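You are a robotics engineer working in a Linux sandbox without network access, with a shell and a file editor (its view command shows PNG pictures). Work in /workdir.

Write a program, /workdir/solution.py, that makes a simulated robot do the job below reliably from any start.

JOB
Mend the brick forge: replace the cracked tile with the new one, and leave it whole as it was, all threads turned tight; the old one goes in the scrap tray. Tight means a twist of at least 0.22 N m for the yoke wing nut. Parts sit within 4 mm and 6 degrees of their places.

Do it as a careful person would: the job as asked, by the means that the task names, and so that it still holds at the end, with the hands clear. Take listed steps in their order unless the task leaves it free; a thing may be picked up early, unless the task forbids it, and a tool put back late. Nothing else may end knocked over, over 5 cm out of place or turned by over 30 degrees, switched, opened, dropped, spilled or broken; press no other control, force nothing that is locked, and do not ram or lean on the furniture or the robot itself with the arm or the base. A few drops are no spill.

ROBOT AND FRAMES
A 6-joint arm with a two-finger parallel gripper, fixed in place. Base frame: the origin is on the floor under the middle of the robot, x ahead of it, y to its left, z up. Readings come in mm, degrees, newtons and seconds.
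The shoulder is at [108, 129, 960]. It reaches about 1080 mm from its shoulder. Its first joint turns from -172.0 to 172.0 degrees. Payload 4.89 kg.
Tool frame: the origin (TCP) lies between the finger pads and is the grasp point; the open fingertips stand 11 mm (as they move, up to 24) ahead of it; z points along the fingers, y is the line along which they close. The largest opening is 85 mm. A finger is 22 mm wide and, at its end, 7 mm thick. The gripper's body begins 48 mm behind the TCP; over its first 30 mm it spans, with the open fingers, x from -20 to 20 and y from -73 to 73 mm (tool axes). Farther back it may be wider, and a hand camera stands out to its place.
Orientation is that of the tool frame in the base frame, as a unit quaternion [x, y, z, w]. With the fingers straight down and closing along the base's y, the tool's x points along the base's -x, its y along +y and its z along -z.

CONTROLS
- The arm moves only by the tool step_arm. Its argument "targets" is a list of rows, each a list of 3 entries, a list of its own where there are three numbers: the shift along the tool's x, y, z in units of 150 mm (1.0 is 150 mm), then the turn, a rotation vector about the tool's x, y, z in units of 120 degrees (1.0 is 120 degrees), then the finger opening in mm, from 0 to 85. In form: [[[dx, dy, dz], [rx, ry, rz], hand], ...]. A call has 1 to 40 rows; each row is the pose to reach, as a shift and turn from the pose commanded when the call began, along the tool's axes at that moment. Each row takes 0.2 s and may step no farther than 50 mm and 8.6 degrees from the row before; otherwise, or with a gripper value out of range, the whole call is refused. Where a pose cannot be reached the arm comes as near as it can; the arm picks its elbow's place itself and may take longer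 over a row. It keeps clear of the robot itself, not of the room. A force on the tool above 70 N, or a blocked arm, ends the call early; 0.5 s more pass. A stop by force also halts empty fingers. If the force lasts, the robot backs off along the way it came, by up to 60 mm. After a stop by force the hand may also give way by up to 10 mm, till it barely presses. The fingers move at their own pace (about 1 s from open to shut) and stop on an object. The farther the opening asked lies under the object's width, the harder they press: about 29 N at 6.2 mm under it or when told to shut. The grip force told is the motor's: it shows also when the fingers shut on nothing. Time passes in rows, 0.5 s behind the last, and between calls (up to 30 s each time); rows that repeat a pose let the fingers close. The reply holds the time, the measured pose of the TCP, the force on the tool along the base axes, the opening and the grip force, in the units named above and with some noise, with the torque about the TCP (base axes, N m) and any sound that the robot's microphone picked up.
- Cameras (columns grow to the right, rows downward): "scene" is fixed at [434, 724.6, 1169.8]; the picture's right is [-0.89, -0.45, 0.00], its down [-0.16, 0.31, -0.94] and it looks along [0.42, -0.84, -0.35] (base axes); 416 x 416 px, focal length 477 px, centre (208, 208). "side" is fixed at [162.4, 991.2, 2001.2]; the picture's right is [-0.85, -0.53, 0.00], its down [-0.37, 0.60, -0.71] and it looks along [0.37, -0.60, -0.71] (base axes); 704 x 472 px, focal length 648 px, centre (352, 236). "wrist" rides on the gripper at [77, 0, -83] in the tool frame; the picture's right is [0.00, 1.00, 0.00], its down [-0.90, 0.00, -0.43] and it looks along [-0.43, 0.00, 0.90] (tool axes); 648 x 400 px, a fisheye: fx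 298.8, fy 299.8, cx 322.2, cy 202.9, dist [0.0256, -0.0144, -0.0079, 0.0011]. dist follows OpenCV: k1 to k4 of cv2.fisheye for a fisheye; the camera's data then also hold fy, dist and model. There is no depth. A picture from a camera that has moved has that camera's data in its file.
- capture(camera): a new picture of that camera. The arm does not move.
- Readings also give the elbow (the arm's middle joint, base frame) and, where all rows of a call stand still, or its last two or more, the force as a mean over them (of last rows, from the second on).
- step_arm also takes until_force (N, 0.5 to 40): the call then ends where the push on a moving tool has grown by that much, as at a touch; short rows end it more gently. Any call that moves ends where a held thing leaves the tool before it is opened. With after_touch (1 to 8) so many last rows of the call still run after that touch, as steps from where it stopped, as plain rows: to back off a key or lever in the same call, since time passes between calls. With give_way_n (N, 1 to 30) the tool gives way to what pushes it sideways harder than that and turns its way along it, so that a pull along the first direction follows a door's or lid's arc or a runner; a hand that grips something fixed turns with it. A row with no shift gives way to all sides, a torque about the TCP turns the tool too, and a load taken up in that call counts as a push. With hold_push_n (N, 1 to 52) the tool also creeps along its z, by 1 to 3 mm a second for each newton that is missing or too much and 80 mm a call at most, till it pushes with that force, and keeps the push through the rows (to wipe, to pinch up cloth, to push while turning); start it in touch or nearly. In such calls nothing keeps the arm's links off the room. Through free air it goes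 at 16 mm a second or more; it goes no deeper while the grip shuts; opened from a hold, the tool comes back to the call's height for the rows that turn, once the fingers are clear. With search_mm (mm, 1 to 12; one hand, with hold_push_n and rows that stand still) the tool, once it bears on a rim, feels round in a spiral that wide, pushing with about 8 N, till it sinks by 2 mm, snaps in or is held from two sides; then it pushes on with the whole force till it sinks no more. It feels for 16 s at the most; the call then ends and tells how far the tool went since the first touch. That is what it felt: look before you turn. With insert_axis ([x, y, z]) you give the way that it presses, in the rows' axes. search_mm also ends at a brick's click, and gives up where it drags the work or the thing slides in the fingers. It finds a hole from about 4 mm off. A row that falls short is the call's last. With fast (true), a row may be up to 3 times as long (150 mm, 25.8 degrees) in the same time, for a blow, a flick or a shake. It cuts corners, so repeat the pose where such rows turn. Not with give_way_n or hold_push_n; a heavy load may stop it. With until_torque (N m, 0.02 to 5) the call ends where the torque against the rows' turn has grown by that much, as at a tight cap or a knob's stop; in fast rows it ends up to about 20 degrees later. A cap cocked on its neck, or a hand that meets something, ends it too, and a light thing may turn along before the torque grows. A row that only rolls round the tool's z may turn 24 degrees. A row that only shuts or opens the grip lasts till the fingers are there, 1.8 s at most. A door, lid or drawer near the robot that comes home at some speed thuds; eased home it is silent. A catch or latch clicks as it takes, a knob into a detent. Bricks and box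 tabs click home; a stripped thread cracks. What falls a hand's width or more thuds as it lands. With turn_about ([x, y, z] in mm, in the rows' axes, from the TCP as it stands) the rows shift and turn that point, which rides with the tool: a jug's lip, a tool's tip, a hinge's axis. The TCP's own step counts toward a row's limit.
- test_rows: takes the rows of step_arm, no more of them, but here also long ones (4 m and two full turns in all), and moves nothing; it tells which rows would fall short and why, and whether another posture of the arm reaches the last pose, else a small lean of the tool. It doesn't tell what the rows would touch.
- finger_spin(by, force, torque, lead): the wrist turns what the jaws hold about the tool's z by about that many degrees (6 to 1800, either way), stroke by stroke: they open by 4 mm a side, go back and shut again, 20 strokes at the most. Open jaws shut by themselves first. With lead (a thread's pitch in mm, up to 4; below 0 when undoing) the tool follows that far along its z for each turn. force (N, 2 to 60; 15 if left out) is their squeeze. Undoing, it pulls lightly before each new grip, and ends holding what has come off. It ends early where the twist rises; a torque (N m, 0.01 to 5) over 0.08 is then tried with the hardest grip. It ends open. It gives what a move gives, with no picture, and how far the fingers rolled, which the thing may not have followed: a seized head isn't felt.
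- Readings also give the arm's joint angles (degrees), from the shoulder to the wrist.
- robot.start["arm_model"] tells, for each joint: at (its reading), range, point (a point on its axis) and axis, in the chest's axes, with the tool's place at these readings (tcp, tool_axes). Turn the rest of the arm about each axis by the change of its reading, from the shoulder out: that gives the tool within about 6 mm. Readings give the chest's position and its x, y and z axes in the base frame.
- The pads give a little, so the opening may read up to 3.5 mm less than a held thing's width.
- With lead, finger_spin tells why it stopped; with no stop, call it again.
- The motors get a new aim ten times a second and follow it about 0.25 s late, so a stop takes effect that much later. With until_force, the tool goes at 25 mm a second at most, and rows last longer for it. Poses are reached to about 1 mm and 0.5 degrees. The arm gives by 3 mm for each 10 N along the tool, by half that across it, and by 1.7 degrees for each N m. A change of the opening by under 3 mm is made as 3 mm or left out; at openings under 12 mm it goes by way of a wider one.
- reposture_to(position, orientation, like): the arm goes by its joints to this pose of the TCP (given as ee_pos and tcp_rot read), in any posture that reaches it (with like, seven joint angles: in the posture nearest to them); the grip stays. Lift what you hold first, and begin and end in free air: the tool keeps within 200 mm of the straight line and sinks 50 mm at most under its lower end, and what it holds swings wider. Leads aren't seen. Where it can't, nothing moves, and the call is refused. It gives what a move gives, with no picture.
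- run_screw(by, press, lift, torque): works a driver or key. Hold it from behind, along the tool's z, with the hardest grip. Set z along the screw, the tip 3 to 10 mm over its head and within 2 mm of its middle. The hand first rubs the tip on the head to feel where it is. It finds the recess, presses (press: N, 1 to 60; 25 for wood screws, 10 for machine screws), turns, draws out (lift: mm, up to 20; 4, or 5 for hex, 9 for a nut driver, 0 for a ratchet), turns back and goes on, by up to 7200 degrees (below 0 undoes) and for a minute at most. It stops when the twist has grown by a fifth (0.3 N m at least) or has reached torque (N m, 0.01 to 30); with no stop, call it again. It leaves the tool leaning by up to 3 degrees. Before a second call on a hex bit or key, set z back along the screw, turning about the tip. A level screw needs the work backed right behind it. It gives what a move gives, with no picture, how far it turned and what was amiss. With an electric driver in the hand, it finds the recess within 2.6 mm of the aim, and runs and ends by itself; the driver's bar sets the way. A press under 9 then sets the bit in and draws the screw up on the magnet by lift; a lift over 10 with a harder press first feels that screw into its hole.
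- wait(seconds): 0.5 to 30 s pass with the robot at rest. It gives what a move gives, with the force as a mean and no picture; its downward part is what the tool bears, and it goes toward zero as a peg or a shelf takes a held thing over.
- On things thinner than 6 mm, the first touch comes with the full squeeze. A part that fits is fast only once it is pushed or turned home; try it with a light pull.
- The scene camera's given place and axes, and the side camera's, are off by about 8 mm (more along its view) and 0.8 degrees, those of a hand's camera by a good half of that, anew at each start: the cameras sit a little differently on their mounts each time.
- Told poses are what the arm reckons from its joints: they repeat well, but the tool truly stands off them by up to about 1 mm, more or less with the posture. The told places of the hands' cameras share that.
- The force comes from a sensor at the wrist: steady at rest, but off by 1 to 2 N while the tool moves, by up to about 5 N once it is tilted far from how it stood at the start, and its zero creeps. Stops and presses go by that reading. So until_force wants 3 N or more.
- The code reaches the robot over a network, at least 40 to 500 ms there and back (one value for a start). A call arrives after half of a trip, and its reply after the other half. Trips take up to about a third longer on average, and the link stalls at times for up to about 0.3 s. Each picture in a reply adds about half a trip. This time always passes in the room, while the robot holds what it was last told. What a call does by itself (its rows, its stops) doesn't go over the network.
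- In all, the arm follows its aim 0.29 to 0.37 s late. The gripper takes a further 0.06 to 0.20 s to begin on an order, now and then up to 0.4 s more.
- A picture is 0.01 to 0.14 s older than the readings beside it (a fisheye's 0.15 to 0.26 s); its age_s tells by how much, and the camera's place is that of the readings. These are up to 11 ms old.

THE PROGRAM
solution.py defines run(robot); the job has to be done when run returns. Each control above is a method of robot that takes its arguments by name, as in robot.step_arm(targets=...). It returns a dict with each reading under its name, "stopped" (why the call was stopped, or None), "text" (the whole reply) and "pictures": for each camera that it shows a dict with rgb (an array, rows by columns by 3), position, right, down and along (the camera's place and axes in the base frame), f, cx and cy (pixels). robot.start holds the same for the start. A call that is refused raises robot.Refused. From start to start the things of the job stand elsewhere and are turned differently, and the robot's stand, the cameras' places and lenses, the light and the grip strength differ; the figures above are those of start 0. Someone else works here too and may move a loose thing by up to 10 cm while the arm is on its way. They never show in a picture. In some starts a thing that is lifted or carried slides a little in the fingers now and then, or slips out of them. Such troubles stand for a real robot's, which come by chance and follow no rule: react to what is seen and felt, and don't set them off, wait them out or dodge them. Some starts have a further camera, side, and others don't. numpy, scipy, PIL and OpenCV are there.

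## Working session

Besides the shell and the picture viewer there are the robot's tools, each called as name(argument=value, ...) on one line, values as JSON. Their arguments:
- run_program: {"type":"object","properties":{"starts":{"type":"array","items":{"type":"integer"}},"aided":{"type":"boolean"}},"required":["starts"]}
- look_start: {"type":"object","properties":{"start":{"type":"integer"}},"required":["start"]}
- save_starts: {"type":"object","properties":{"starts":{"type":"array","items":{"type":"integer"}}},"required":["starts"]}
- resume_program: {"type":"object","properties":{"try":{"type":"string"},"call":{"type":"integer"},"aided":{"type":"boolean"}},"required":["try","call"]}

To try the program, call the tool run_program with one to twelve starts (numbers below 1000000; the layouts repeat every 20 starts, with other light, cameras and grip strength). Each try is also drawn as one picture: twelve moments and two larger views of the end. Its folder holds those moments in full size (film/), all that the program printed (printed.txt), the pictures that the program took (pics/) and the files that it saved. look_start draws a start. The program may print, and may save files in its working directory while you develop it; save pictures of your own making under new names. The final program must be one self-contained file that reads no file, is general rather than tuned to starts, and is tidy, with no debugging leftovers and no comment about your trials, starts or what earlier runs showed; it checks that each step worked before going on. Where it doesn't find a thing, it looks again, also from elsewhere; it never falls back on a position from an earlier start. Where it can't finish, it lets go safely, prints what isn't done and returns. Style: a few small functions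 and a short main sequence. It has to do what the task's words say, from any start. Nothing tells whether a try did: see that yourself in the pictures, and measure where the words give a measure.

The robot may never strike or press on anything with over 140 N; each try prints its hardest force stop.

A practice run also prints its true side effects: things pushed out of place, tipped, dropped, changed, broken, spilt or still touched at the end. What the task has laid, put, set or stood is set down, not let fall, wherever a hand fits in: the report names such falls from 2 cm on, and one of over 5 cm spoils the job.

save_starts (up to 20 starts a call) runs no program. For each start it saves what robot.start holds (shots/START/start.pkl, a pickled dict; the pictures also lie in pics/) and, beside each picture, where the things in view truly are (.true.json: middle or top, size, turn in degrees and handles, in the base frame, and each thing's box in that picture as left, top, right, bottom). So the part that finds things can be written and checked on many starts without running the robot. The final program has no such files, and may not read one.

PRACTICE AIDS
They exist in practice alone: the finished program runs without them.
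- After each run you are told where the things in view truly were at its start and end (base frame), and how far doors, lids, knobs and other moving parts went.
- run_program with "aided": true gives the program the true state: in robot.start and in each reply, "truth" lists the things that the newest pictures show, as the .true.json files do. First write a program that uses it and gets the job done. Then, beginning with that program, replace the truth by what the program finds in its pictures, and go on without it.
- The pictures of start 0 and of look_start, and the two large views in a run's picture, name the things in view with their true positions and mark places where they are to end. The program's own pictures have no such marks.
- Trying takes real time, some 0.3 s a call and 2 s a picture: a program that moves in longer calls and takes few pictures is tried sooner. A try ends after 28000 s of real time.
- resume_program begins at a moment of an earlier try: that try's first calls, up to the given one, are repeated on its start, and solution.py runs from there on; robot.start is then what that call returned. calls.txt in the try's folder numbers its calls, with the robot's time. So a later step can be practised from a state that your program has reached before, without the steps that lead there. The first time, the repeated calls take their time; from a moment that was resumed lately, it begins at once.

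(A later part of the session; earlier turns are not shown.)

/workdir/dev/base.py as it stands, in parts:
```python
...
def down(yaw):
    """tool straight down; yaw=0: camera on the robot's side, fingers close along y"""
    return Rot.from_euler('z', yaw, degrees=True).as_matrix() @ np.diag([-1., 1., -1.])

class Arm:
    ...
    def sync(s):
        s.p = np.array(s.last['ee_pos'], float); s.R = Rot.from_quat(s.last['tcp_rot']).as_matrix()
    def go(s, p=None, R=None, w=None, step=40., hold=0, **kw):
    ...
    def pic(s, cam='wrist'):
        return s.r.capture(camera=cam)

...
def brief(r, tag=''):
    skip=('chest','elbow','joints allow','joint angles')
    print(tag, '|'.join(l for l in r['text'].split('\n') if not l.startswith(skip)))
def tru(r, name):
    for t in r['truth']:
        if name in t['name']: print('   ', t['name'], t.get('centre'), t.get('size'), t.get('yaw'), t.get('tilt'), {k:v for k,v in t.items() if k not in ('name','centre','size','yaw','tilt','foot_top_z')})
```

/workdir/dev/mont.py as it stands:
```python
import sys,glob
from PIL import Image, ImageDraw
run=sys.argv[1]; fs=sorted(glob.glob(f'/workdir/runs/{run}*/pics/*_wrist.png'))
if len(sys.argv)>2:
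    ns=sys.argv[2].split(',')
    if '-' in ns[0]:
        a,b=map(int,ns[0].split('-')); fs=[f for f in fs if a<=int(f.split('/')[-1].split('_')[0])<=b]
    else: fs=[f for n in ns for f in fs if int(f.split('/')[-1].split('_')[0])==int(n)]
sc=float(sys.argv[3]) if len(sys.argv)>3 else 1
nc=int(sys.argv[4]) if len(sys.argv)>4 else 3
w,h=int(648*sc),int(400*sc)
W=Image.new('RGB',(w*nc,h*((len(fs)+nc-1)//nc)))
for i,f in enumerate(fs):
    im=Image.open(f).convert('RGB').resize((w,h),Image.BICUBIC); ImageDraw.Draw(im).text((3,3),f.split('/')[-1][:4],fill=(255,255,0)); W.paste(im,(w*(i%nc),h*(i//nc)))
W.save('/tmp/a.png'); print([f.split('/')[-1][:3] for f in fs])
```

resume_program(try="003_start15", call=47, aided=true)

```text
start 15: the program ran to its end; ended at 111 s after 30 calls; force stops 0; side effects: none; picture: runs/004_start15/film.png
truly, at the start (base frame, mm): brick forge frame middle [743.0, 86.0, 818.0], turned -90.0 degrees; new tile middle [671.0, 290.0, 750.0], turned 74.0 degrees; stepped wall brick middle [760.0, 47.0, 806.0], turned -90.0 degrees; stepped wall brick middle [760.0, 125.0, 806.0], turned 90.0 degrees; roof brick middle [760.0, 86.0, 876.0], turned -90.0 degrees; clamp yoke middle [760.0, 86.0, 879.0], turned -90.0 degrees; gas burner tube middle [760.0, 86.0, 935.0], turned -90.0 degrees; yoke wing nut middle [761.0, 166.0, 886.0], turned -90.0 degrees; yoke wing nut middle [760.0, 6.0, 886.0], turned -90.0 degrees; cracked tile middle [760.0, 86.0, 776.0], turned -90.0 degrees; scrap tray top [760.0, -135.0, 744.0], turned -90.0 degrees; scrap tray middle [760.0, -135.0, 755.0], turned -90.0 degrees; fire extinguisher middle [849.0, -425.0, 859.0], turned 180.0 degrees
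truly, at the end (base frame, mm): brick forge frame middle [714.0, 78.0, 818.0], turned -79.0 degrees; new tile middle [671.0, 290.0, 750.0], turned 74.0 degrees; stepped wall brick middle [739.0, 42.0, 806.0], turned -78.0 degrees; stepped wall brick middle [724.0, 119.0, 806.0], turned 101.0 degrees; roof brick middle [731.0, 80.0, 876.0], turned -78.0 degrees; clamp yoke middle [730.0, 80.0, 879.0], turned -78.0 degrees; gas burner tube middle [610.0, 390.0, 821.0], turned -90.0 degrees; yoke wing nut middle [716.0, 160.0, 886.0], turned 84.0 degrees; yoke wing nut middle [747.0, 3.0, 886.0], turned -79.0 degrees; cracked tile middle [731.0, 81.0, 776.0], turned -79.0 degrees; scrap tray top [760.0, -135.0, 744.0], turned -90.0 degrees; brick forge leaflet middle [1052.0, 197.0, 873.0], turned -86.0 degrees; polishing paste pot middle [805.0, 465.0, 764.0], turned -90.0 degrees; scrap tray middle [760.0, -135.0, 755.0], turned -90.0 degrees; brass wire brush middle [674.0, 465.0, 746.0], turned -180.0 degrees; honing oil bottle middle [890.0, 465.0, 790.0], turned -90.0 degrees
]|ft_torque: [-0.02, 0.02, 0.0]|gripper_width: 0.0|grip_force: 26.5
ccw time: 89.5|ee_pos: [760.8, 165.6, 902.4]|tcp_rot: [0.001, 1.0, 0.001, -0.001]|contact_force: [0.5, 0.4, 0.6]|mean force: [0.33, 0.1, 0.71]|ft_torque: [-0.06, 0.07, 0.01]|gripper_width: 0.0|grip_force: 25.8
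    yoke wing nut [718.0, 159.0, 886.0] [40.0, 17.0, 22.0] 2.0 0 {}
    yoke wing nut [747.0, 2.0, 886.0] [40.0, 17.0, 22.0] -79.0 0 {}
ccw time: 92.0|ee_pos: [760.9, 165.6, 902.5]|tcp_rot: [-0.382, 0.924, 0.0, -0.001]|contact_force: [-0.1, 0.3, 0.3]|mean force: [-0.11, -0.13, 0.55]|ft_torque: [-0.03, -0.03, 0.0]|gripper_width: 0.0|grip_force: 25.8
    yoke wing nut [718.0, 159.0, 886.0] [40.0, 17.0, 22.0] 2.0 0 {}
    yoke wing nut [747.0, 2.0, 886.0] [40.0, 17.0, 22.0] -79.0 0 {}
ccw time: 94.5|ee_pos: [760.9, 165.6, 902.5]|tcp_rot: [-0.706, 0.708, 0.001, -0.002]|contact_force: [0.7, -0.3, 0.5]|mean force: [0.34, -0.35, 0.42]|ft_torque: [0.03, 0.07, 0.01]|gripper_width: 0.0|grip_force: 26.3
    yoke wing nut [718.0, 159.0, 886.0] [40.0, 17.0, 22.0] 2.0 0 {}
    yoke wing nut [747.0, 2.0, 886.0] [40.0, 17.0, 22.0] -79.0 0 {}
ccw time: 97.1|ee_pos: [761.0, 165.5, 902.5]|tcp_rot: [0.923, -0.384, 0.0, 0.002]|contact_force: [0.5, 0.1, 0.7]|mean force: [0.17, 0.05, 0.57]|ft_torque: [-0.01, 0.06, 0.0]|gripper_width: 0.0|grip_force: 26.1
    yoke wing nut [718.0, 159.0, 886.0] [40.0, 17.0, 22.0] 2.0 0 {}
    yoke wing nut [747.0, 2.0, 886.0] [40.0, 17.0, 22.0] -79.0 0 {}
open time: 99.2|ee_pos: [761.4, 165.8, 902.7]|tcp_rot: [0.924, -0.383, -0.002, -0.001]|contact_force: [0.4, 1.1, 2.4]|mean force: [1.63, 0.75, 0.39]|ft_torque: [-0.01, -0.09, 0.01]|gripper_width: 52.5|grip_force: 0.1
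grip time: 108.0|ee_pos: [761.0, 166.1, 902.1]|tcp_rot: [0.382, 0.924, 0.002, -0.002]|contact_force: [0.4, -0.4, 0.4]|mean force: [0.4, -0.44, 1.69]|ft_torque: [0.07, 0.04, 0.0]|gripper_width: 0.0|grip_force: 26.4
time: 110.3
ee_pos: [761.0, 166.1, 902.1]
tcp_rot: [0.382, 0.924, 0.002, -0.002]
contact_force: [0.3, -0.1, 0.5]
mean force: [0.36, -0.16, 0.63]
ft_torque: [0.03, 0.03, 0.0]
gripper_width: 0.0
grip_force: 26.7
joint angles: [2.5, 36.0, 0.0, 78.0, 113.8, 89.7, 47.4]
elbow: [309.0, 18.1, 1304.1]
chest position: [-0.0, 0.2, 960.3]
chest axes: [[1.0, 0.0, 0.0], [0.0, 1.0, 0.0], [0.0, 0.0, 1.0]]
fingers rolled: 0.0
strokes: 0
stopped: the jaws are shut, and hold nothing
    yoke wing nut [716.0, 160.0, 886.0] [40.0, 17.0, 22.0] 84.0 0 {}
    yoke wing nut [747.0, 3.0, 886.0] [40.0, 17.0, 22.0] -79.0 0 {}
```

```bash
cd /workdir/runs/004_start15; head -22 printed.txt | cut -c1-260; cd ../../dev; python3 mont.py 004 1-200 0.75 3
```

```text
at nut time: 69.3|ee_pos: [761.0, 165.7, 902.3]|tcp_rot: [-0.706, 0.708, 0.001, 0.001]|contact_force: [-0.1, -0.3, 0.2]|mean force: [0.12, -0.2, -0.08]|ft_torque: [0.04, -0.01, 0.03]|gripper_width: 29.4|grip_force: 0.0
grip time: 71.1|ee_pos: [760.7, 165.7, 902.4]|tcp_rot: [-0.706, 0.708, 0.001, 0.001]|contact_force: [-1.3, -0.3, 0.4]|mean force: [-1.13, -0.38, 0.48]|ft_torque: [0.05, 0.11, 0.02]|gripper_width: 16.6|grip_force: 32.6
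ccw time: 72.8|ee_pos: [760.6, 165.7, 902.5]|tcp_rot: [0.793, -0.609, -0.001, 0.0]|contact_force: [-0.4, -0.2, 0.9]|mean force: [-0.33, 0.0, 0.78]|ft_torque: [0.03, -0.02, -0.04]|gripper_width: 16.6|grip_force: 33.0
    yoke wing nut [761.0, 166.0, 886.0] [40.0, 17.0, 22.0] -75.0 0 {}
    yoke wing nut [760.0, 6.0, 886.0] [40.0, 17.0, 22.0] -90.0 0 {}
ccw time: 74.6|ee_pos: [760.5, 165.7, 902.5]|tcp_rot: [0.866, -0.499, -0.001, -0.001]|contact_force: [-3.2, 1.2, 1.0]|mean force: [-2.58, 0.9, 0.91]|ft_torque: [0.06, -0.08, -0.03]|gripper_width: 16.6|grip_force: 32.5
    yoke wing nut [761.0, 166.0, 886.0] [40.0, 17.0, 22.0] -60.0 0 {}
    yoke wing nut [760.0, 6.0, 886.0] [40.0, 17.0, 22.0] -90.0 0 {}
ccw time: 76.3|ee_pos: [760.5, 165.6, 902.5]|tcp_rot: [0.923, -0.384, -0.001, -0.001]|contact_force: [0.1, -0.9, 0.6]|mean force: [-0.91, -0.03, 0.61]|ft_torque: [0.07, 0.0, -0.01]|gripper_width: 16.6|grip_force: 32.7
    yoke wing nut [761.0, 166.0, 886.0] [40.0, 17.0, 22.0] -45.0 0 {}
    yoke wing nut [760.0, 6.0, 886.0] [40.0, 17.0, 22.0] -90.0 0 {}
open time: 78.3|ee_pos: [761.6, 165.8, 902.0]|tcp_rot: [0.923, -0.384, -0.002, -0.002]|contact_force: [1.8, 1.8, 0.5]|mean force: [1.43, 1.15, 0.16]|ft_torque: [0.02, -0.03, 0.01]|gripper_width: 51.8|grip_force: 0.0
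grip time: 87.1|ee_pos: [760.8, 165.6, 902.5]|tcp_rot: [0.383, 0.924, -0.001, -0.002]|contact_force: [0.2, 0.1, 0.7]|mean force: [1.86, -1.12, 1.19]|ft_torque: [-0.02, 0.02, 0.0]|gripper_width: 0.0|grip_force: 26.5
ccw time: 89.5|ee_pos: [760.8, 165.6, 902.4]|tcp_rot: [0.001, 1.0, 0.001, -0.001]|contact_force: [0.5, 0.4, 0.6]|mean force: [0.33, 0.1, 0.71]|ft_torque: [-0.06, 0.07, 0.01]|gripper_width: 0.0|grip_force: 25.8
    yoke wing nut [718.0, 159.0, 886.0] [40.0, 17.0, 22.0] 2.0 0 {}
    yoke wing nut [747.0, 2.0, 886.0] [40.0, 17.0, 22.0] -79.0 0 {}
ccw time: 92.0|ee_pos: [760.9, 165.6, 902.5]|tcp_rot: [-0.382, 0.924, 0.0, -0.001]|contact_force: [-0.1, 0.3, 0.3]|mean force: [-0.11, -0.13, 0.55]|ft_torque: [-0.03, -0.03, 0.0]|gripper_width: 0.0|grip_force: 25.8
    yoke wing nut [718.0, 159.0, 886.0] [40.0, 17.0, 22.0] 2.0 0 {}
    yoke wing nut [747.0, 2.0, 886.0] [40.0, 17.0, 22.0] -79.0 0 {}
ccw time: 94.5|ee_pos: [760.9, 165.6, 902.5]|tcp_rot: [-0.706, 0.708, 0.001, -0.002]|contact_force: [0.7, -0.3, 0.5]|mean force: [0.34, -0.35, 0.42]|ft_torque: [0.03, 0.07, 0.01]|gripper_width: 0.0|grip_force: 26.3
    yoke wing nut [718.0, 159.0, 886.0] [40.0, 17.0, 22.0] 2.0 0 {}
    yoke wing nut [747.0, 2.0, 886.0] [40.0, 17.0, 22.0] -79.0 0 {}
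['064', '066', '068', '071', '073', '081', '083', '086', '088', '097']
```

View /tmp/a.png

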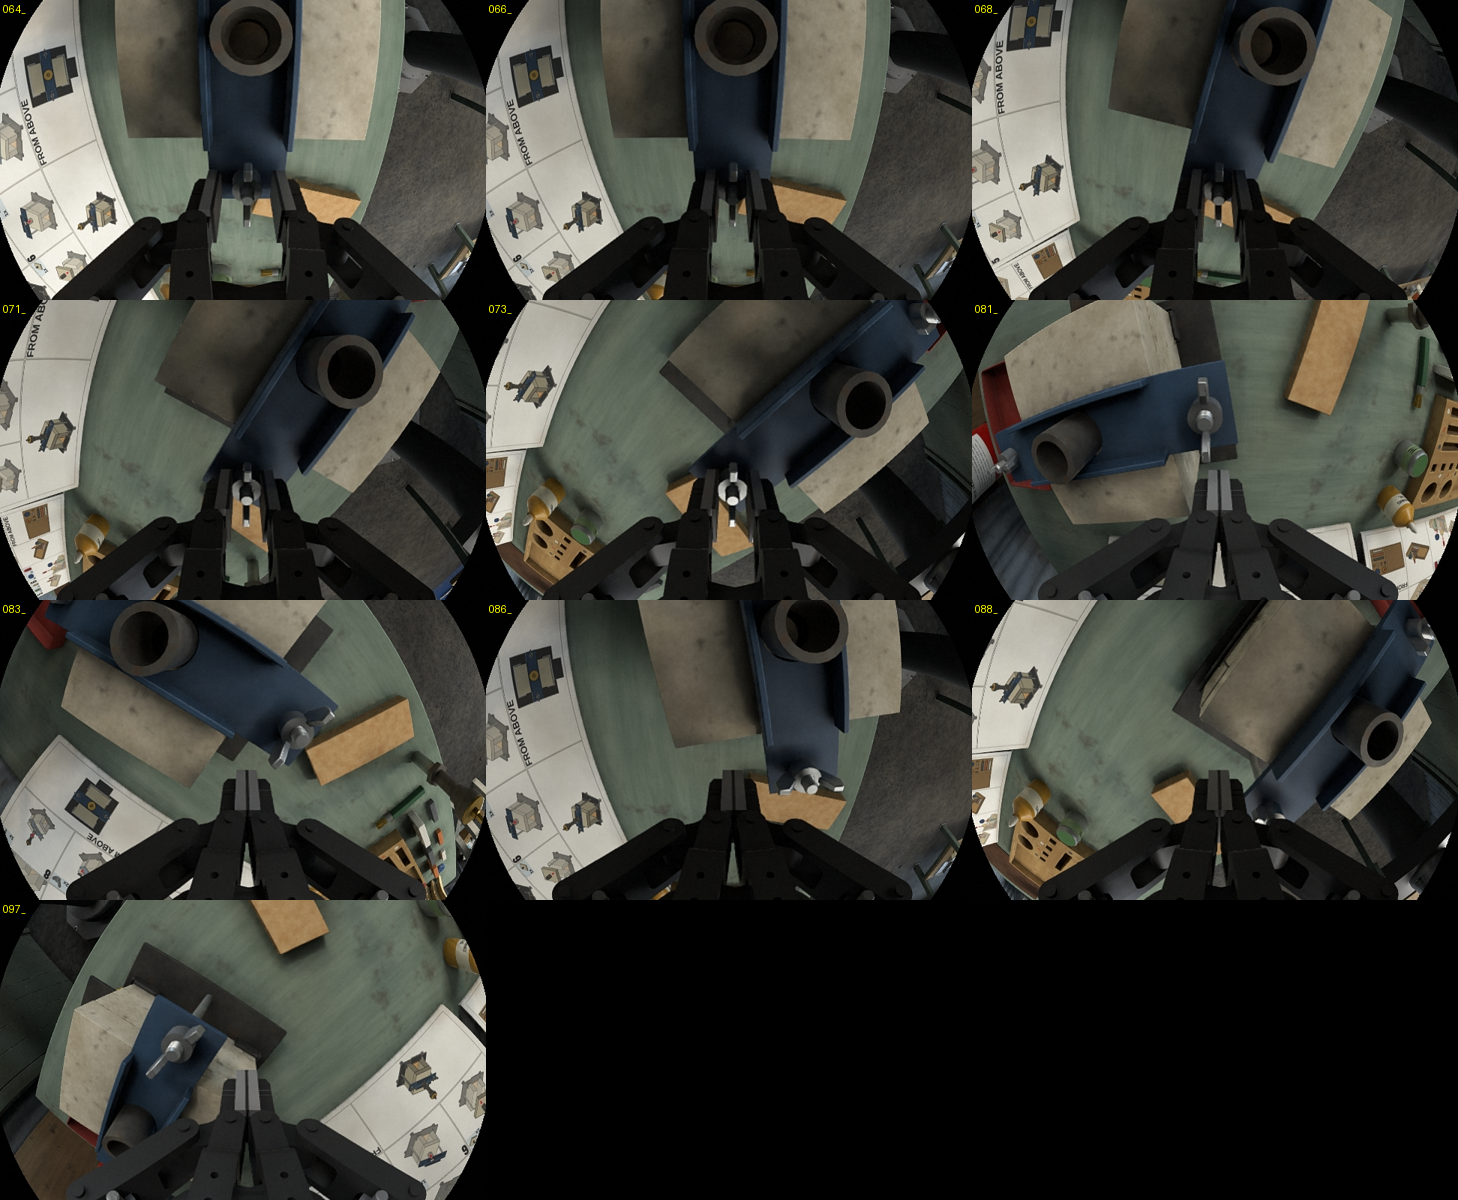

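```bash
cd /workdir/dev; cat >> base.py <<'E'
def path(a, way, **kw):
    """way: list of (p, yaw, w, hold); the tool points down; yaw is unwrapped"""
    y0 = a.yaw; p0 = a.p.copy(); rows = []; p1, y1 = p0, y0
    for p, y, w, hold in way:
        p = np.array(p, float)
        n = int(max(1, np.ceil(np.linalg.norm(p - p1) / 20), np.ceil(abs(y - y1) / (22.5 if np.linalg.norm((p - p1)) < 1e-6 else 8))))
        for k in range(1, n + 1):
            rows.append([list(a.R.T @ (p1 + (p - p1) * k / n - p0) / 150), [0, 0, -(y1 + (y - y1) * k / n - y0) / 120], w])
        rows += [rows[-1]] * hold
        p1, y1 = p, y
    a.last = a.r.step_arm(targets=rows, **kw); a.w = w
    if a.last['stopped']: a.sync(); a.yaw = y0 + ((np.degrees(np.arctan2(-a.R[1, 0], -a.R[0, 0])) - (y0 + y1) / 2 + 180) % 360 - 180) + (y1 - y0) / 2
    else: a.p, a.yaw, a.R = p1, y1, down(y1)
    return a.last
E
cat > ex3.py <<'E'
def run(robot):
    a = Arm(robot)
    c = np.array([760.4, 86, 0])
    n = c + [0.3, 80, 0]
    a.go(n + [0, 0, 930], w=50)
    a.go(n + [0, 0, 930], down(-90), w=30); a.yaw = -90
    z = 902
    for k in range(14):
        path(a, [(n + [0, 0, z], -90, 30, 1)])
        brief(path(a, [(n + [0, 0, z], -90, 0, 1)]), 'grip')
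        brief(path(a, [(n + [0, 0, z], 90, 0, 2)]), 'turned')
        brief(path(a, [(n + [0, 0, z + 4], 90, 0, 2)], until_force=6), 'pull')
        r = a.pic(); tru(r, 'nut')
        if not a.last['stopped']: break
        zz = [t['centre'][2] for t in r['truth'] if 'nut' in t['name'] and t['centre'][1] > 100]
        z = zz[0] + 16
        path(a, [(n + [0, 0, z], 90, 0, 0), (n + [0, 0, z], 90, 30, 0), (n + [0, 0, z + 28], 90, 30, 1), (n + [0, 0, z + 28], -90, 30, 1)])
E
cat base.py ex3.py > ../solution.py
```

```text
(no output)
```

resume_program(try="003_start15", call=47, aided=true)

```text
start 15: the program ran to its end; ended at 210 s after 79 calls; force stops 0; side effects: kiln nut is still touched; picture: runs/005_start15/film.png
truly, at the start (base frame, mm): brick forge frame middle [743.0, 86.0, 818.0], turned -90.0 degrees; new tile middle [671.0, 290.0, 750.0], turned 74.0 degrees; stepped wall brick middle [760.0, 47.0, 806.0], turned -90.0 degrees; stepped wall brick middle [760.0, 125.0, 806.0], turned 90.0 degrees; roof brick middle [760.0, 86.0, 876.0], turned -90.0 degrees; clamp yoke middle [760.0, 86.0, 879.0], turned -90.0 degrees; gas burner tube middle [760.0, 86.0, 935.0], turned -90.0 degrees; yoke wing nut middle [761.0, 166.0, 886.0], turned -90.0 degrees; yoke wing nut middle [760.0, 6.0, 886.0], turned -90.0 degrees; cracked tile middle [760.0, 86.0, 776.0], turned -90.0 degrees; scrap tray top [760.0, -135.0, 744.0], turned -90.0 degrees; scrap tray middle [760.0, -135.0, 755.0], turned -90.0 degrees; fire extinguisher middle [849.0, -425.0, 859.0], turned 180.0 degrees
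truly, at the end (base frame, mm): brick forge frame middle [743.0, 86.0, 818.0], turned -90.0 degrees; new tile middle [671.0, 290.0, 750.0], turned 74.0 degrees; stepped wall brick middle [760.0, 47.0, 806.0], turned -90.0 degrees; stepped wall brick middle [760.0, 125.0, 806.0], turned 90.0 degrees; roof brick middle [760.0, 86.0, 876.0], turned -90.0 degrees; clamp yoke middle [760.0, 86.0, 879.0], turned -90.0 degrees; gas burner tube middle [610.0, 390.0, 821.0], turned -90.0 degrees; yoke wing nut middle [760.0, 166.0, 898.0], turned 68.0 degrees; yoke wing nut middle [760.0, 6.0, 886.0], turned -90.0 degrees; cracked tile middle [760.0, 86.0, 776.0], turned -90.0 degrees; scrap tray top [760.0, -135.0, 744.0], turned -90.0 degrees; brick forge leaflet middle [1052.0, 197.0, 873.0], turned -86.0 degrees; polishing paste pot middle [805.0, 465.0, 764.0], turned -90.0 degrees; scrap tray middle [760.0, -135.0, 755.0], turned -90.0 degrees; honing oil bottle middle [890.0, 465.0, 790.0], turned -90.0 degrees; brass wire brush middle [674.0, 465.0, 746.0], turned -180.0 degrees
 0.01]|gripper_width: 16.6|grip_force: 32.8
turned time: 185.9|ee_pos: [760.5, 165.9, 908.6]|tcp_rot: [0.707, -0.707, 0.003, -0.001]|contact_force: [-0.8, 0.6, 2.9]|mean force: [-0.63, 0.48, 2.93]|ft_torque: [-0.04, -0.05, -0.02]|gripper_width: 16.0|grip_force: 33.0
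pull time: 187.2|ee_pos: [760.5, 165.9, 908.6]|tcp_rot: [0.707, -0.707, 0.004, 0.0]|contact_force: [-0.9, -0.2, 0.4]|mean force: [0.91, 0.49, -2.46]|ft_torque: [0.02, -0.07, 0.02]|gripper_width: 16.0|grip_force: 32.1|stopped in row 3: the force on the tool changed by as much as was asked; the commanded pose now lies on the row's line, as far along as the tool got
    yoke wing nut [760.0, 166.0, 893.0] [40.0, 17.0, 22.0] 69.0 0 {}
    yoke wing nut [760.0, 6.0, 886.0] [40.0, 17.0, 22.0] -90.0 0 {}
grip time: 194.5|ee_pos: [760.5, 165.7, 909.5]|tcp_rot: [0.706, 0.708, -0.001, 0.003]|contact_force: [-0.6, 0.2, 0.6]|mean force: [-0.43, 0.22, 0.58]|ft_torque: [-0.02, -0.04, 0.02]|gripper_width: 16.0|grip_force: 33.0
turned time: 197.3|ee_pos: [760.5, 165.4, 910.4]|tcp_rot: [0.708, -0.706, 0.002, 0.0]|contact_force: [-0.5, -0.2, 2.7]|mean force: [-0.13, -0.09, 3.03]|ft_torque: [0.05, -0.06, -0.04]|gripper_width: 15.7|grip_force: 32.6
pull time: 198.6|ee_pos: [760.5, 165.4, 910.4]|tcp_rot: [0.707, -0.707, 0.002, 0.0]|contact_force: [-0.5, 0.3, 0.8]|mean force: [1.02, 0.21, -2.6]|ft_torque: [-0.01, 0.0, 0.01]|gripper_width: 15.7|grip_force: 33.1|stopped in row 3: the force on the tool changed by as much as was asked; the commanded pose now lies on the row's line, as far along as the tool got
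    yoke wing nut [760.0, 166.0, 893.0] [40.0, 17.0, 22.0] -112.0 0 {}
    yoke wing nut [760.0, 6.0, 886.0] [40.0, 17.0, 22.0] -90.0 0 {}
grip time: 206.0|ee_pos: [760.5, 165.8, 908.9]|tcp_rot: [0.707, 0.707, 0.001, 0.003]|contact_force: [0.3, 0.5, 0.7]|mean force: [0.3, 0.34, 0.67]|ft_torque: [-0.07, -0.07, 0.01]|gripper_width: 15.7|grip_force: 32.2
turned time: 208.8|ee_pos: [760.5, 165.6, 909.1]|tcp_rot: [0.707, -0.707, 0.002, 0.001]|contact_force: [0.0, 0.8, 0.6]|mean force: [0.14, 0.27, 0.54]|ft_torque: [-0.1, -0.01, -0.02]|gripper_width: 15.7|grip_force: 32.7
pull time: 210.2|ee_pos: [760.5, 165.5, 913.1]|tcp_rot: [0.707, -0.707, 0.002, 0.001]|contact_force: [0.0, 1.0, 0.0]|mean force: [-0.02, 0.85, 0.21]|ft_torque: [-0.15, -0.01, 0.0]|gripper_width: 15.7|grip_force: 33.0
    yoke wing nut [760.0, 166.0, 898.0] [40.0, 17.0, 22.0] 68.0 1 {}
    yoke wing nut [760.0, 6.0, 886.0] [40.0, 17.0, 22.0] -90.0 0 {}
```

```bash
cd /workdir/runs/005*; cat printed.txt | sed 's/tcp_rot[^|]*|//; s/contact_force[^|]*|//' | cut -c1-220
```

```text
grip time: 70.7|ee_pos: [760.8, 165.6, 902.2]|mean force: [-1.88, 0.09, 0.98]|ft_torque: [-0.03, 0.09, 0.05]|gripper_width: 16.6|grip_force: 32.6
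turned time: 73.5|ee_pos: [760.8, 165.6, 902.9]|mean force: [-2.63, -2.0, 3.05]|ft_torque: [-0.03, 0.09, -0.01]|gripper_width: 16.6|grip_force: 32.6
pull time: 74.8|ee_pos: [760.9, 165.6, 902.9]|mean force: [-1.21, -2.34, -1.64]|ft_torque: [0.01, 0.04, 0.01]|gripper_width: 16.6|grip_force: 32.5|stopped in row 3: the force on the tool changed by as much as was asked; 
    yoke wing nut [761.0, 166.0, 887.0] [40.0, 17.0, 22.0] 90.0 0 {}
    yoke wing nut [760.0, 6.0, 886.0] [40.0, 17.0, 22.0] -90.0 0 {}
grip time: 81.9|ee_pos: [760.6, 165.9, 903.5]|mean force: [1.85, 0.2, 0.74]|ft_torque: [-0.05, -0.02, 0.01]|gripper_width: 16.6|grip_force: 33.1
turned time: 84.7|ee_pos: [760.8, 164.9, 904.1]|mean force: [2.41, -1.47, 2.66]|ft_torque: [0.04, 0.05, -0.01]|gripper_width: 16.6|grip_force: 32.7
pull time: 85.9|ee_pos: [760.8, 164.9, 904.1]|mean force: [3.67, -1.24, -4.04]|ft_torque: [0.05, 0.07, 0.02]|gripper_width: 16.6|grip_force: 32.6|stopped in row 3: the force on the tool changed by as much as was asked; t
    yoke wing nut [760.0, 166.0, 887.0] [40.0, 17.0, 22.0] -91.0 0 {}
    yoke wing nut [760.0, 6.0, 886.0] [40.0, 17.0, 22.0] -90.0 0 {}
grip time: 93.2|ee_pos: [760.5, 165.7, 903.0]|mean force: [1.67, 0.23, 0.97]|ft_torque: [0.02, -0.05, 0.02]|gripper_width: 16.6|grip_force: 33.0
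turned time: 96.0|ee_pos: [760.5, 165.2, 903.7]|mean force: [2.36, -1.14, 0.74]|ft_torque: [-0.01, 0.02, -0.01]|gripper_width: 16.6|grip_force: 33.1
pull time: 97.3|ee_pos: [760.5, 165.3, 903.7]|mean force: [3.77, -1.69, -2.71]|ft_torque: [0.01, 0.04, 0.03]|gripper_width: 16.6|grip_force: 32.7|stopped in row 3: the force on the tool changed by as much as was asked; t
    yoke wing nut [760.0, 166.0, 888.0] [40.0, 17.0, 22.0] 89.0 0 {}
    yoke wing nut [760.0, 6.0, 886.0] [40.0, 17.0, 22.0] -90.0 0 {}
grip time: 104.5|ee_pos: [760.6, 165.8, 904.3]|mean force: [0.01, 0.01, 0.51]|ft_torque: [-0.01, -0.01, 0.02]|gripper_width: 16.6|grip_force: 33.0
turned time: 107.3|ee_pos: [760.6, 165.2, 904.8]|mean force: [0.8, 0.06, 3.22]|ft_torque: [-0.04, 0.11, -0.02]|gripper_width: 16.6|grip_force: 32.5
pull time: 108.6|ee_pos: [760.7, 165.3, 904.8]|mean force: [1.75, 0.35, -2.37]|ft_torque: [-0.04, 0.14, 0.02]|gripper_width: 16.6|grip_force: 32.9|stopped in row 3: the force on the tool changed by as much as was asked; 
    yoke wing nut [760.0, 166.0, 888.0] [40.0, 17.0, 22.0] -91.0 0 {}
    yoke wing nut [760.0, 6.0, 886.0] [40.0, 17.0, 22.0] -90.0 0 {}
grip time: 115.9|ee_pos: [760.5, 166.0, 904.0]|mean force: [0.74, -0.07, 0.85]|ft_torque: [0.03, -0.01, 0.01]|gripper_width: 16.6|grip_force: 32.8
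turned time: 118.7|ee_pos: [760.6, 165.3, 904.7]|mean force: [0.81, -0.42, 1.06]|ft_torque: [0.05, 0.15, -0.02]|gripper_width: 16.6|grip_force: 32.5
pull time: 120.0|ee_pos: [760.6, 165.3, 904.7]|mean force: [1.57, -0.46, -1.95]|ft_torque: [0.08, 0.11, 0.01]|gripper_width: 16.6|grip_force: 32.3|stopped in row 3: the force on the tool changed by as much as was asked; 
    yoke wing nut [760.0, 166.0, 889.0] [40.0, 17.0, 22.0] 88.0 0 {}
    yoke wing nut [760.0, 6.0, 886.0] [40.0, 17.0, 22.0] -90.0 0 {}
grip time: 127.3|ee_pos: [760.7, 166.0, 905.0]|mean force: [1.0, 0.2, 0.58]|ft_torque: [-0.01, 0.12, 0.0]|gripper_width: 16.6|grip_force: 32.8
turned time: 130.1|ee_pos: [760.6, 165.3, 905.4]|mean force: [-0.05, -0.41, 0.69]|ft_torque: [0.03, -0.09, -0.01]|gripper_width: 16.6|grip_force: 32.5
pull time: 131.3|ee_pos: [760.6, 165.3, 905.4]|mean force: [0.44, -0.07, -3.04]|ft_torque: [0.04, -0.06, -0.01]|gripper_width: 16.6|grip_force: 32.9|stopped in row 3: the force on the tool changed by as much as was asked
    yoke wing nut [760.0, 166.0, 890.0] [40.0, 17.0, 22.0] -92.0 0 {}
    yoke wing nut [760.0, 6.0, 886.0] [40.0, 17.0, 22.0] -90.0 0 {}
grip time: 138.5|ee_pos: [760.6, 165.7, 906.2]|mean force: [0.63, -0.3, 0.36]|ft_torque: [0.03, 0.0, 0.01]|gripper_width: 16.6|grip_force: 32.8
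turned time: 141.3|ee_pos: [760.4, 165.5, 906.9]|mean force: [-0.09, -0.21, 0.43]|ft_torque: [-0.03, -0.07, -0.01]|gripper_width: 16.6|grip_force: 33.4
pull time: 142.5|ee_pos: [760.4, 165.5, 906.9]|mean force: [0.7, 0.06, -3.02]|ft_torque: [-0.01, -0.02, 0.01]|gripper_width: 16.6|grip_force: 32.5|stopped in row 3: the force on the tool changed by as much as was asked; 
    yoke wing nut [760.0, 166.0, 890.0] [40.0, 17.0, 22.0] 87.0 0 {}
    yoke wing nut [760.0, 6.0, 886.0] [40.0, 17.0, 22.0] -90.0 0 {}
grip time: 149.7|ee_pos: [760.3, 165.6, 906.2]|mean force: [-0.44, -0.21, 1.0]|ft_torque: [0.03, -0.01, 0.01]|gripper_width: 16.6|grip_force: 33.3
turned time: 152.5|ee_pos: [760.4, 165.7, 906.7]|mean force: [-0.19, 0.72, 3.13]|ft_torque: [-0.08, 0.01, -0.06]|gripper_width: 16.6|grip_force: 32.7
pull time: 153.7|ee_pos: [760.4, 165.7, 906.7]|mean force: [1.19, 0.81, -1.72]|ft_torque: [-0.12, 0.03, -0.01]|gripper_width: 16.6|grip_force: 32.5|stopped in row 3: the force on the tool changed by as much as was asked;
    yoke wing nut [760.0, 166.0, 891.0] [40.0, 17.0, 22.0] -94.0 0 {}
    yoke wing nut [760.0, 6.0, 886.0] [40.0, 17.0, 22.0] -90.0 0 {}
grip time: 160.9|ee_pos: [760.4, 165.8, 907.3]|mean force: [-1.47, 0.05, 1.2]|ft_torque: [-0.02, 0.05, 0.02]|gripper_width: 16.6|grip_force: 32.8
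turned time: 163.7|ee_pos: [760.4, 165.5, 907.9]|mean force: [-0.43, 0.21, 3.3]|ft_torque: [0.0, 0.0, -0.04]|gripper_width: 16.6|grip_force: 32.8
pull time: 165.0|ee_pos: [760.4, 165.5, 907.9]|mean force: [1.13, 0.06, -2.04]|ft_torque: [0.02, 0.02, 0.03]|gripper_width: 16.6|grip_force: 32.7|stopped in row 3: the force on the tool changed by as much as was asked; t
    yoke wing nut [760.0, 166.0, 892.0] [40.0, 17.0, 22.0] 85.0 0 {}
    yoke wing nut [760.0, 6.0, 886.0] [40.0, 17.0, 22.0] -90.0 0 {}
grip time: 171.9|ee_pos: [760.3, 165.7, 908.2]|mean force: [-0.5, 0.34, 1.33]|ft_torque: [-0.04, 0.03, 0.0]|gripper_width: 16.6|grip_force: 32.2
turned time: 174.7|ee_pos: [760.3, 165.4, 908.7]|mean force: [0.18, 0.4, 2.62]|ft_torque: [-0.04, 0.07, -0.03]|gripper_width: 16.6|grip_force: 33.1
pull time: 176.0|ee_pos: [760.3, 165.4, 908.7]|mean force: [1.58, 0.57, -3.01]|ft_torque: [-0.03, 0.08, 0.01]|gripper_width: 16.6|grip_force: 32.8|stopped in row 3: the force on the tool changed by as much as was asked; 
    yoke wing nut [760.0, 166.0, 892.0] [40.0, 17.0, 22.0] -96.0 0 {}
    yoke wing nut [760.0, 6.0, 886.0] [40.0, 17.0, 22.0] -90.0 0 {}
grip time: 183.2|ee_pos: [760.6, 165.8, 908.3]|mean force: [-1.18, 0.39, 0.78]|ft_torque: [-0.07, 0.02, 0.01]|gripper_width: 16.6|grip_force: 32.8
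turned time: 185.9|ee_pos: [760.5, 165.9, 908.6]|mean force: [-0.63, 0.48, 2.93]|ft_torque: [-0.04, -0.05, -0.02]|gripper_width: 16.0|grip_force: 33.0
pull time: 187.2|ee_pos: [760.5, 165.9, 908.6]|mean force: [0.91, 0.49, -2.46]|ft_torque: [0.02, -0.07, 0.02]|gripper_width: 16.0|grip_force: 32.1|stopped in row 3: the force on the tool changed by as much as was asked; 
    yoke wing nut [760.0, 166.0, 893.0] [40.0, 17.0, 22.0] 69.0 0 {}
    yoke wing nut [760.0, 6.0, 886.0] [40.0, 17.0, 22.0] -90.0 0 {}
grip time: 194.5|ee_pos: [760.5, 165.7, 909.5]|mean force: [-0.43, 0.22, 0.58]|ft_torque: [-0.02, -0.04, 0.02]|gripper_width: 16.0|grip_force: 33.0
turned time: 197.3|ee_pos: [760.5, 165.4, 910.4]|mean force: [-0.13, -0.09, 3.03]|ft_torque: [0.05, -0.06, -0.04]|gripper_width: 15.7|grip_force: 32.6
pull time: 198.6|ee_pos: [760.5, 165.4, 910.4]|mean force: [1.02, 0.21, -2.6]|ft_torque: [-0.01, 0.0, 0.01]|gripper_width: 15.7|grip_force: 33.1|stopped in row 3: the force on the tool changed by as much as was asked; th
    yoke wing nut [760.0, 166.0, 893.0] [40.0, 17.0, 22.0] -112.0 0 {}
    yoke wing nut [760.0, 6.0, 886.0] [40.0, 17.0, 22.0] -90.0 0 {}
grip time: 206.0|ee_pos: [760.5, 165.8, 908.9]|mean force: [0.3, 0.34, 0.67]|ft_torque: [-0.07, -0.07, 0.01]|gripper_width: 15.7|grip_force: 32.2
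turned time: 208.8|ee_pos: [760.5, 165.6, 909.1]|mean force: [0.14, 0.27, 0.54]|ft_torque: [-0.1, -0.01, -0.02]|gripper_width: 15.7|grip_force: 32.7
pull time: 210.2|ee_pos: [760.5, 165.5, 913.1]|mean force: [-0.02, 0.85, 0.21]|ft_torque: [-0.15, -0.01, 0.0]|gripper_width: 15.7|grip_force: 33.0
    yoke wing nut [760.0, 166.0, 898.0] [40.0, 17.0, 22.0] 68.0 1 {}
    yoke wing nut [760.0, 6.0, 886.0] [40.0, 17.0, 22.0] -90.0 0 {}
```

```bash
cd /workdir/dev; ls -la --time-style=full-iso ../runs/005*/ | head; cat > ex4.py <<'E'
def run(robot):
    a = Arm(robot); a.w = 0; a.yaw = 90
    c = np.array([760.4, 86, 0])
    def shot(p, R=None):
        a.go(p, R, hold=2); return a.pic()
    def setdown(xy, z, yaw, w):
        a.go([xy[0], xy[1], a.p[2]], down(yaw)); a.go([xy[0], xy[1], z + 8], hold=2)
        brief(a.go([xy[0], xy[1], z - 6], step=2, until_force=4), 'down')
        a.go(w=w, hold=1); a.go([xy[0], xy[1], 1000])
    a.go(a.p + [0, 0, 30], step=10); a.pic(); a.go(a.p + [0, 0, 40])
    setdown([590, 215], 766, 90, 36)
    n = c + [0, -80, 0]
    a.go(n + [0, 0, 1000], down(0)); a.go(n + [0, 0, 935], down(-90)); a.yaw = -90
    for k in range(16):
        z = 901 + 0.625 * min(k, 13)
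        path(a, [(n + [0, 0, z], -90, 34, 1), (n + [0, 0, z], -90, 0, 1)])
        path(a, [(n + [0, 0, z + .3], -90, 0, 0), (n + [0, 0, z + .3], 90, 0, 2)])
        if k > 10:
            path(a, [(n + [0, 0, z + 5], 90, 0, 2)], until_force=6); brief(a.last, k)
            if not a.last['stopped']: break
        path(a, [(a.p, 90, 34, 0), (n + [0, 0, z + 28], 90, 34, 1), (n + [0, 0, z + 28], -90, 34, 1)])
    a.go(a.p + [0, 0, 30], step=10); a.go(a.p + [0, 0, 40])
    setdown([590, 165], 766, 90, 36)
    shot([620, 190, 850], down(0)); shot([580, 190, 820]); tru(shot([650, 190, 820]), 'nut'); a.go([650, 190, 960])
    shot(c + [40, 0, 950]); shot(c + [0, 0, 950], down(90))
    a.go(c + [0, 0, 895], w=62, hold=2); brief(a.go(w=0, hold=1), 'yoke'); a.pic()
    brief(a.go(c + [0, 0, 945], step=5, hold=3), 'lift'); a.pic(); a.go(c + [0, 0, 1000])
    setdown([600, -130], 765, 90, 62)
    shot([620, -130, 860], down(0)); shot([660, -130, 860]); tru(shot([600, -130, 860], down(90)), 'yoke'); a.go([600, -130, 960])
    shot(c + [0, 0, 960], down(90)); shot(c + [40, 0, 950], down(0)); shot(c + [-40, 0, 950]); a.go(c + [0, 0, 950], w=50)
    a.go(c + [0, 0, 902], hold=2); brief(a.go(w=0, hold=1), 'roof'); a.pic()
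    brief(a.go(c + [0, 0, 945], step=5, hold=3), 'lift'); a.pic(); a.pic('scene'); a.go(c + [0, 0, 1000])
    setdown([850, 300], 796, 0, 50)
    tru(shot([850, 300, 900]), 'roof'); a.go([850, 300, 960])
    shot(c + [0, 0, 960], down(90)); shot(c + [60, 0, 950], down(0)); shot(c + [0, 0, 950]); tru(shot(c + [120, 0, 930]), 'brick')
    a.go(c + [61, 0, 930], down(90), w=46)
    a.go(c + [61, 0, 845], hold=2); brief(a.go(w=0, hold=1), 'back'); a.pic()
    brief(a.go(c + [61, 0, 915], step=5, hold=3), 'lift'); a.pic(); a.go(c + [61, 0, 1000])
    setdown([900, -40], 799, 90, 46)
    tru(shot([880, -40, 900], down(0)), 'back'); a.go([880, -40, 960])
    a.go(c + [-30, 39, 960], w=46); a.go(c + [-30, 39, 842], step=10, hold=2, until_force=8);  brief(a.go(w=0, hold=1), 'wall'); a.pic()
    brief(a.go(c + [-30, 39, 880], step=5, hold=3), 'lift'); tru(a.pic(), 'wall'); a.go(c + [-30, 39, 1020])
    setdown([730, 400], 816, 0, 46)
    shot(c + [0, 0, 960], down(90)); shot(c + [0, 0, 960], down(-90));
    a.go(c + [-30, -39, 960], down(0), w=46); a.go(c + [-30, -39, 842], step=10, hold=2, until_force=8);  brief(a.go(w=0, hold=1), 'wall'); a.pic()
    brief(a.go(c + [-30, -39, 880], step=5, hold=3), 'lift'); tru(a.pic(), 'wall'); a.go(c + [-30, -39, 1020])
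    setdown([600, 20], 816, 90, 46)
    shot(c + [0, 0, 930], down(90)); shot(c + [0, 0, 930], down(-90)); shot(c + [60, 0, 930], down(0)); a.go(c + [0, 0, 930], w=70)
    a.go(c + [0, 0, 791], step=10, hold=2, until_force=8);  brief(a.go(w=0, hold=1), 'tile'); a.pic()
    brief(a.go(c + [0, 0, 830], step=5, hold=3), 'lift'); tru(a.pic(), 'tile'); a.go(c + [0, 0, 1000])
    setdown([760, -135], 769, 0, 70)
    shot(c + [0, 0, 930], down(90)); shot(c + [0, 0, 930], down(-90)); shot(c + [60, 0, 930], down(0)); shot(c + [0, 0, 930]);
    shot(c + [0, 0, 850]); shot(c + [0, 0, 810]); shot(c + [60, 0, 810]); shot(c + [120, 0, 810]); a.go(c + [120, 0, 1000])
    tru(shot(c + [-40, 0, 1080]), '')
E
cat base.py ex4.py > ../solution.py
```

```text
total 1196
drwxr-xr-x 4 agent agent    4096 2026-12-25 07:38:59.902304472 +0000 .
drwxr-xr-x 6 agent agent    4096 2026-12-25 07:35:38.270297103 +0000 ..
-rw-r--r-- 1 agent agent    2430 1970-01-01 00:00:00.000000000 +0000 calls.txt
drwxr-xr-x 2 agent agent    4096 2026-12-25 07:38:59.866304471 +0000 film
-rw-r--r-- 1 agent agent 1184364 1970-01-01 00:00:00.000000000 +0000 film.png
drwxr-xr-x 2 agent agent    4096 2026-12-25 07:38:44.603342317 +0000 pics
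-rw-r--r-- 1 agent agent   12092 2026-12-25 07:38:44.610303914 +0000 printed.txt
-rw-r--r-- 1 agent agent    3900 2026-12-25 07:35:38.278500173 +0000 solution.py
```

resume_program(try="005_start15", call=126, aided=true)

```text
start 15: the program ran to its end; ended at 602 s after 196 calls; force stops 0; side effects: none; picture: runs/006_start15/film.png
truly, at the start (base frame, mm): brick forge frame middle [743.0, 86.0, 818.0], turned -90.0 degrees; new tile middle [671.0, 290.0, 750.0], turned 74.0 degrees; stepped wall brick middle [760.0, 47.0, 806.0], turned -90.0 degrees; stepped wall brick middle [760.0, 125.0, 806.0], turned 90.0 degrees; roof brick middle [760.0, 86.0, 876.0], turned -90.0 degrees; clamp yoke middle [760.0, 86.0, 879.0], turned -90.0 degrees; gas burner tube middle [760.0, 86.0, 935.0], turned -90.0 degrees; yoke wing nut middle [761.0, 166.0, 886.0], turned -90.0 degrees; yoke wing nut middle [760.0, 6.0, 886.0], turned -90.0 degrees; cracked tile middle [760.0, 86.0, 776.0], turned -90.0 degrees; scrap tray top [760.0, -135.0, 744.0], turned -90.0 degrees; scrap tray middle [760.0, -135.0, 755.0], turned -90.0 degrees; fire extinguisher middle [849.0, -425.0, 859.0], turned 180.0 degrees
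truly, at the end (base frame, mm): brick forge frame middle [743.0, 86.0, 818.0], turned -90.0 degrees; new tile middle [671.0, 290.0, 750.0], turned 74.0 degrees; stepped wall brick middle [599.0, 52.0, 780.0], turned 0.0 degrees; stepped wall brick middle [760.0, 401.0, 780.0], turned 90.0 degrees; back brick middle [899.0, -41.0, 769.0], turned -90.0 degrees; roof brick middle [850.0, 301.0, 770.0], turned -90.0 degrees; clamp yoke middle [601.0, -130.0, 749.0], turned -90.0 degrees; gas burner tube middle [610.0, 390.0, 821.0], turned -90.0 degrees; yoke wing nut middle [590.0, 216.0, 751.0], turned 68.0 degrees; yoke wing nut middle [589.0, 166.0, 751.0], turned 67.0 degrees; cracked tile middle [760.0, -134.0, 754.0], turned -90.0 degrees; scrap tray top [760.0, -135.0, 744.0], turned -90.0 degrees; scrap tray middle [760.0, -135.0, 755.0], turned -90.0 degrees; brick forge leaflet middle [1052.0, 197.0, 873.0], turned -86.0 degrees
 got
tile time: 561.1|ee_pos: [760.2, 86.1, 791.2]|tcp_rot: [0.002, 1.0, -0.001, 0.001]|contact_force: [-1.1, -0.1, 2.4]|mean force: [0.01, 0.31, 0.94]|ft_torque: [-0.04, 0.06, -0.04]|gripper_width: 57.9|grip_force: 32.4
lift time: 564.2|ee_pos: [759.8, 86.3, 829.9]|tcp_rot: [0.002, 1.0, -0.001, -0.001]|contact_force: [0.0, 0.1, -3.0]|mean force: [-0.2, 0.05, -2.91]|ft_torque: [-0.01, 0.01, 0.0]|gripper_width: 57.9|grip_force: 32.4
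    new tile [671.0, 290.0, 750.0] [58.0, 150.0, 20.0] 74.0 0 {}
    cracked tile [760.0, 87.0, 815.0] [58.0, 150.0, 20.0] -90.0 0 {}
STOP time: 572.5
ee_pos: [759.9, -134.5, 769.2]
tcp_rot: [0.002, 1.0, -0.001, 0.001]
contact_force: [0.4, -0.1, -1.6]
ft_torque: [-0.01, 0.01, -0.01]
gripper_width: 57.9
grip_force: 32.3
joint angles: [-21.7, 44.7, 0.0, 85.2, 130.0, 90.1, -21.5]
elbow: [339.9, -103.9, 1262.1]
joints allow a turn about the tool's z of: [190.0, -150.0]
chest position: [0.1, 0.2, 960.3]
chest axes: [[1.0, 0.0, -0.0001], [0.0, 1.0, 0.0], [0.0001, 0.0, 1.0]]
stopped in row 7: the force on the tool changed by as much as was asked; the commanded pose now lies on the row's line, as far along as the tool got
down time: 572.5|ee_pos: [759.9, -134.5, 769.2]|tcp_rot: [0.002, 1.0, -0.001, 0.001]|contact_force: [0.4, -0.1, -1.6]|ft_torque: [-0.01, 0.01, -0.01]|gripper_width: 57.9|grip_force: 32.3|stopped in row 7: the force on the tool changed by as much as was asked; the commanded pose now lies on the row's line, as far along as the tool got
    brick forge frame [743.0, 86.0, 818.0] [190.0, 215.0, 156.0] -90.0 0 {}
    new tile [671.0, 290.0, 750.0] [58.0, 150.0, 20.0] 74.0 0 {}
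    stepped wall brick [599.0, 52.0, 780.0] [32.0, 150.0, 80.0] 0.0 0 {}
    stepped wall brick [760.0, 401.0, 780.0] [32.0, 150.0, 80.0] 90.0 0 {}
    back brick [899.0, -41.0, 769.0] [45.0, 28.0, 59.0] -90.0 0 {}
    roof brick [850.0, 301.0, 770.0] [110.0, 150.0, 60.0] -90.0 0 {}
    clamp yoke [601.0, -130.0, 749.0] [190.0, 46.0, 18.0] -90.0 0 {}
    gas burner tube [610.0, 390.0, 821.0] [42.0, 42.0, 162.0] -90.0 0 {}
    yoke wing nut [590.0, 216.0, 751.0] [40.0, 17.0, 22.0] 68.0 0 {}
    yoke wing nut [589.0, 166.0, 751.0] [40.0, 17.0, 22.0] 67.0 0 {}
    cracked tile [760.0, -134.0, 754.0] [58.0, 150.0, 20.0] -90.0 0 {}
    scrap tray None [100.0, 190.0] -90.0 None {'top': [760.0, -135.0, 744.0]}
    scrap tray [760.0, -135.0, 755.0] [110.0, 200.0, 30.0] -90.0 0 {}
    brick forge leaflet [1052.0, 197.0, 873.0] [420.0, 193.0, 265.0] -86.0 0 {}
```

```bash
tail -3 /workdir/runs/005*/calls.txt; cd /workdir/runs/006*; cat printed.txt | grep -v "^[a-z_ ']*: \|^STOP" | sed 's/tcp_rot[^|]*|//; s/contact_force[^|]*|//' | cut -c1-180
```

```text
124 208.8 s step_arm
125 210.2 s step_arm
126 210.2 s capture
stopped in row 6: the force on the tool changed by as much as was asked; the commanded pose now lies on the row's line, as far along as the tool got
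11 time: 342.1|ee_pos: [760.0, 4.9, 907.9]|mean force: [-1.33, -1.83, -2.88]|ft_torque: [-0.02, 0.07, -0.02]|gripper_width: 15.7|grip_force: 32.6|stopped in row 3: the force on the
12 time: 352.6|ee_pos: [760.2, 5.1, 913.2]|mean force: [-0.04, -2.68, -0.33]|ft_torque: [-0.08, 0.06, 0.0]|gripper_width: 15.7|grip_force: 32.8
stopped in row 7: the force on the tool changed by as much as was asked; the commanded pose now lies on the row's line, as far along as the tool got
    yoke wing nut [590.0, 216.0, 751.0] [40.0, 17.0, 22.0] 68.0 0 {}
    yoke wing nut [589.0, 166.0, 751.0] [40.0, 17.0, 22.0] 67.0 0 {}
stopped in row 7: the force on the tool changed by as much as was asked; the commanded pose now lies on the row's line, as far along as the tool got
    clamp yoke [601.0, -130.0, 749.0] [190.0, 46.0, 18.0] -90.0 0 {}
    yoke wing nut [590.0, 216.0, 751.0] [40.0, 17.0, 22.0] 68.0 0 {}
    yoke wing nut [589.0, 166.0, 751.0] [40.0, 17.0, 22.0] 67.0 0 {}
stopped in row 7: the force on the tool changed by as much as was asked; the commanded pose now lies on the row's line, as far along as the tool got
    roof brick [850.0, 301.0, 770.0] [110.0, 150.0, 60.0] -90.0 0 {}
    brick forge frame [743.0, 86.0, 818.0] [190.0, 215.0, 156.0] -90.0 0 {}
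    stepped wall brick [760.0, 47.0, 806.0] [32.0, 150.0, 80.0] -90.0 0 {}
    stepped wall brick [760.0, 125.0, 806.0] [32.0, 150.0, 80.0] 90.0 0 {}
    back brick [820.0, 86.0, 815.0] [45.0, 28.0, 59.0] -90.0 0 {}
    roof brick [850.0, 301.0, 770.0] [110.0, 150.0, 60.0] -90.0 0 {}
    brick forge leaflet [1052.0, 197.0, 873.0] [420.0, 193.0, 265.0] -86.0 0 {}
stopped in row 6: the force on the tool changed by as much as was asked; the commanded pose now lies on the row's line, as far along as the tool got
    back brick [899.0, -41.0, 769.0] [45.0, 28.0, 59.0] -90.0 0 {}
    stepped wall brick [760.0, 47.0, 806.0] [32.0, 150.0, 80.0] -90.0 0 {}
    stepped wall brick [760.0, 126.0, 844.0] [32.0, 150.0, 80.0] 90.0 0 {}
stopped in row 7: the force on the tool changed by as much as was asked; the commanded pose now lies on the row's line, as far along as the tool got
    stepped wall brick [760.0, 48.0, 844.0] [32.0, 150.0, 80.0] -90.0 0 {}
    stepped wall brick [760.0, 401.0, 780.0] [32.0, 150.0, 80.0] 90.0 0 {}
stopped in row 7: the force on the tool changed by as much as was asked; the commanded pose now lies on the row's line, as far along as the tool got
    new tile [671.0, 290.0, 750.0] [58.0, 150.0, 20.0] 74.0 0 {}
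    cracked tile [760.0, 87.0, 815.0] [58.0, 150.0, 20.0] -90.0 0 {}
stopped in row 7: the force on the tool changed by as much as was asked; the commanded pose now lies on the row's line, as far along as the tool got
    brick forge frame [743.0, 86.0, 818.0] [190.0, 215.0, 156.0] -90.0 0 {}
    new tile [671.0, 290.0, 750.0] [58.0, 150.0, 20.0] 74.0 0 {}
    stepped wall brick [599.0, 52.0, 780.0] [32.0, 150.0, 80.0] 0.0 0 {}
    stepped wall brick [760.0, 401.0, 780.0] [32.0, 150.0, 80.0] 90.0 0 {}
    back brick [899.0, -41.0, 769.0] [45.0, 28.0, 59.0] -90.0 0 {}
    roof brick [850.0, 301.0, 770.0] [110.0, 150.0, 60.0] -90.0 0 {}
    clamp yoke [601.0, -130.0, 749.0] [190.0, 46.0, 18.0] -90.0 0 {}
    gas burner tube [610.0, 390.0, 821.0] [42.0, 42.0, 162.0] -90.0 0 {}
    yoke wing nut [590.0, 216.0, 751.0] [40.0, 17.0, 22.0] 68.0 0 {}
    yoke wing nut [589.0, 166.0, 751.0] [40.0, 17.0, 22.0] 67.0 0 {}
    cracked tile [760.0, -134.0, 754.0] [58.0, 150.0, 20.0] -90.0 0 {}
    scrap tray None [100.0, 190.0] -90.0 None {'top': [760.0, -135.0, 744.0]}
    scrap tray [760.0, -135.0, 755.0] [110.0, 200.0, 30.0] -90.0 0 {}
    brick forge leaflet [1052.0, 197.0, 873.0] [420.0, 193.0, 265.0] -86.0 0 {}
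```

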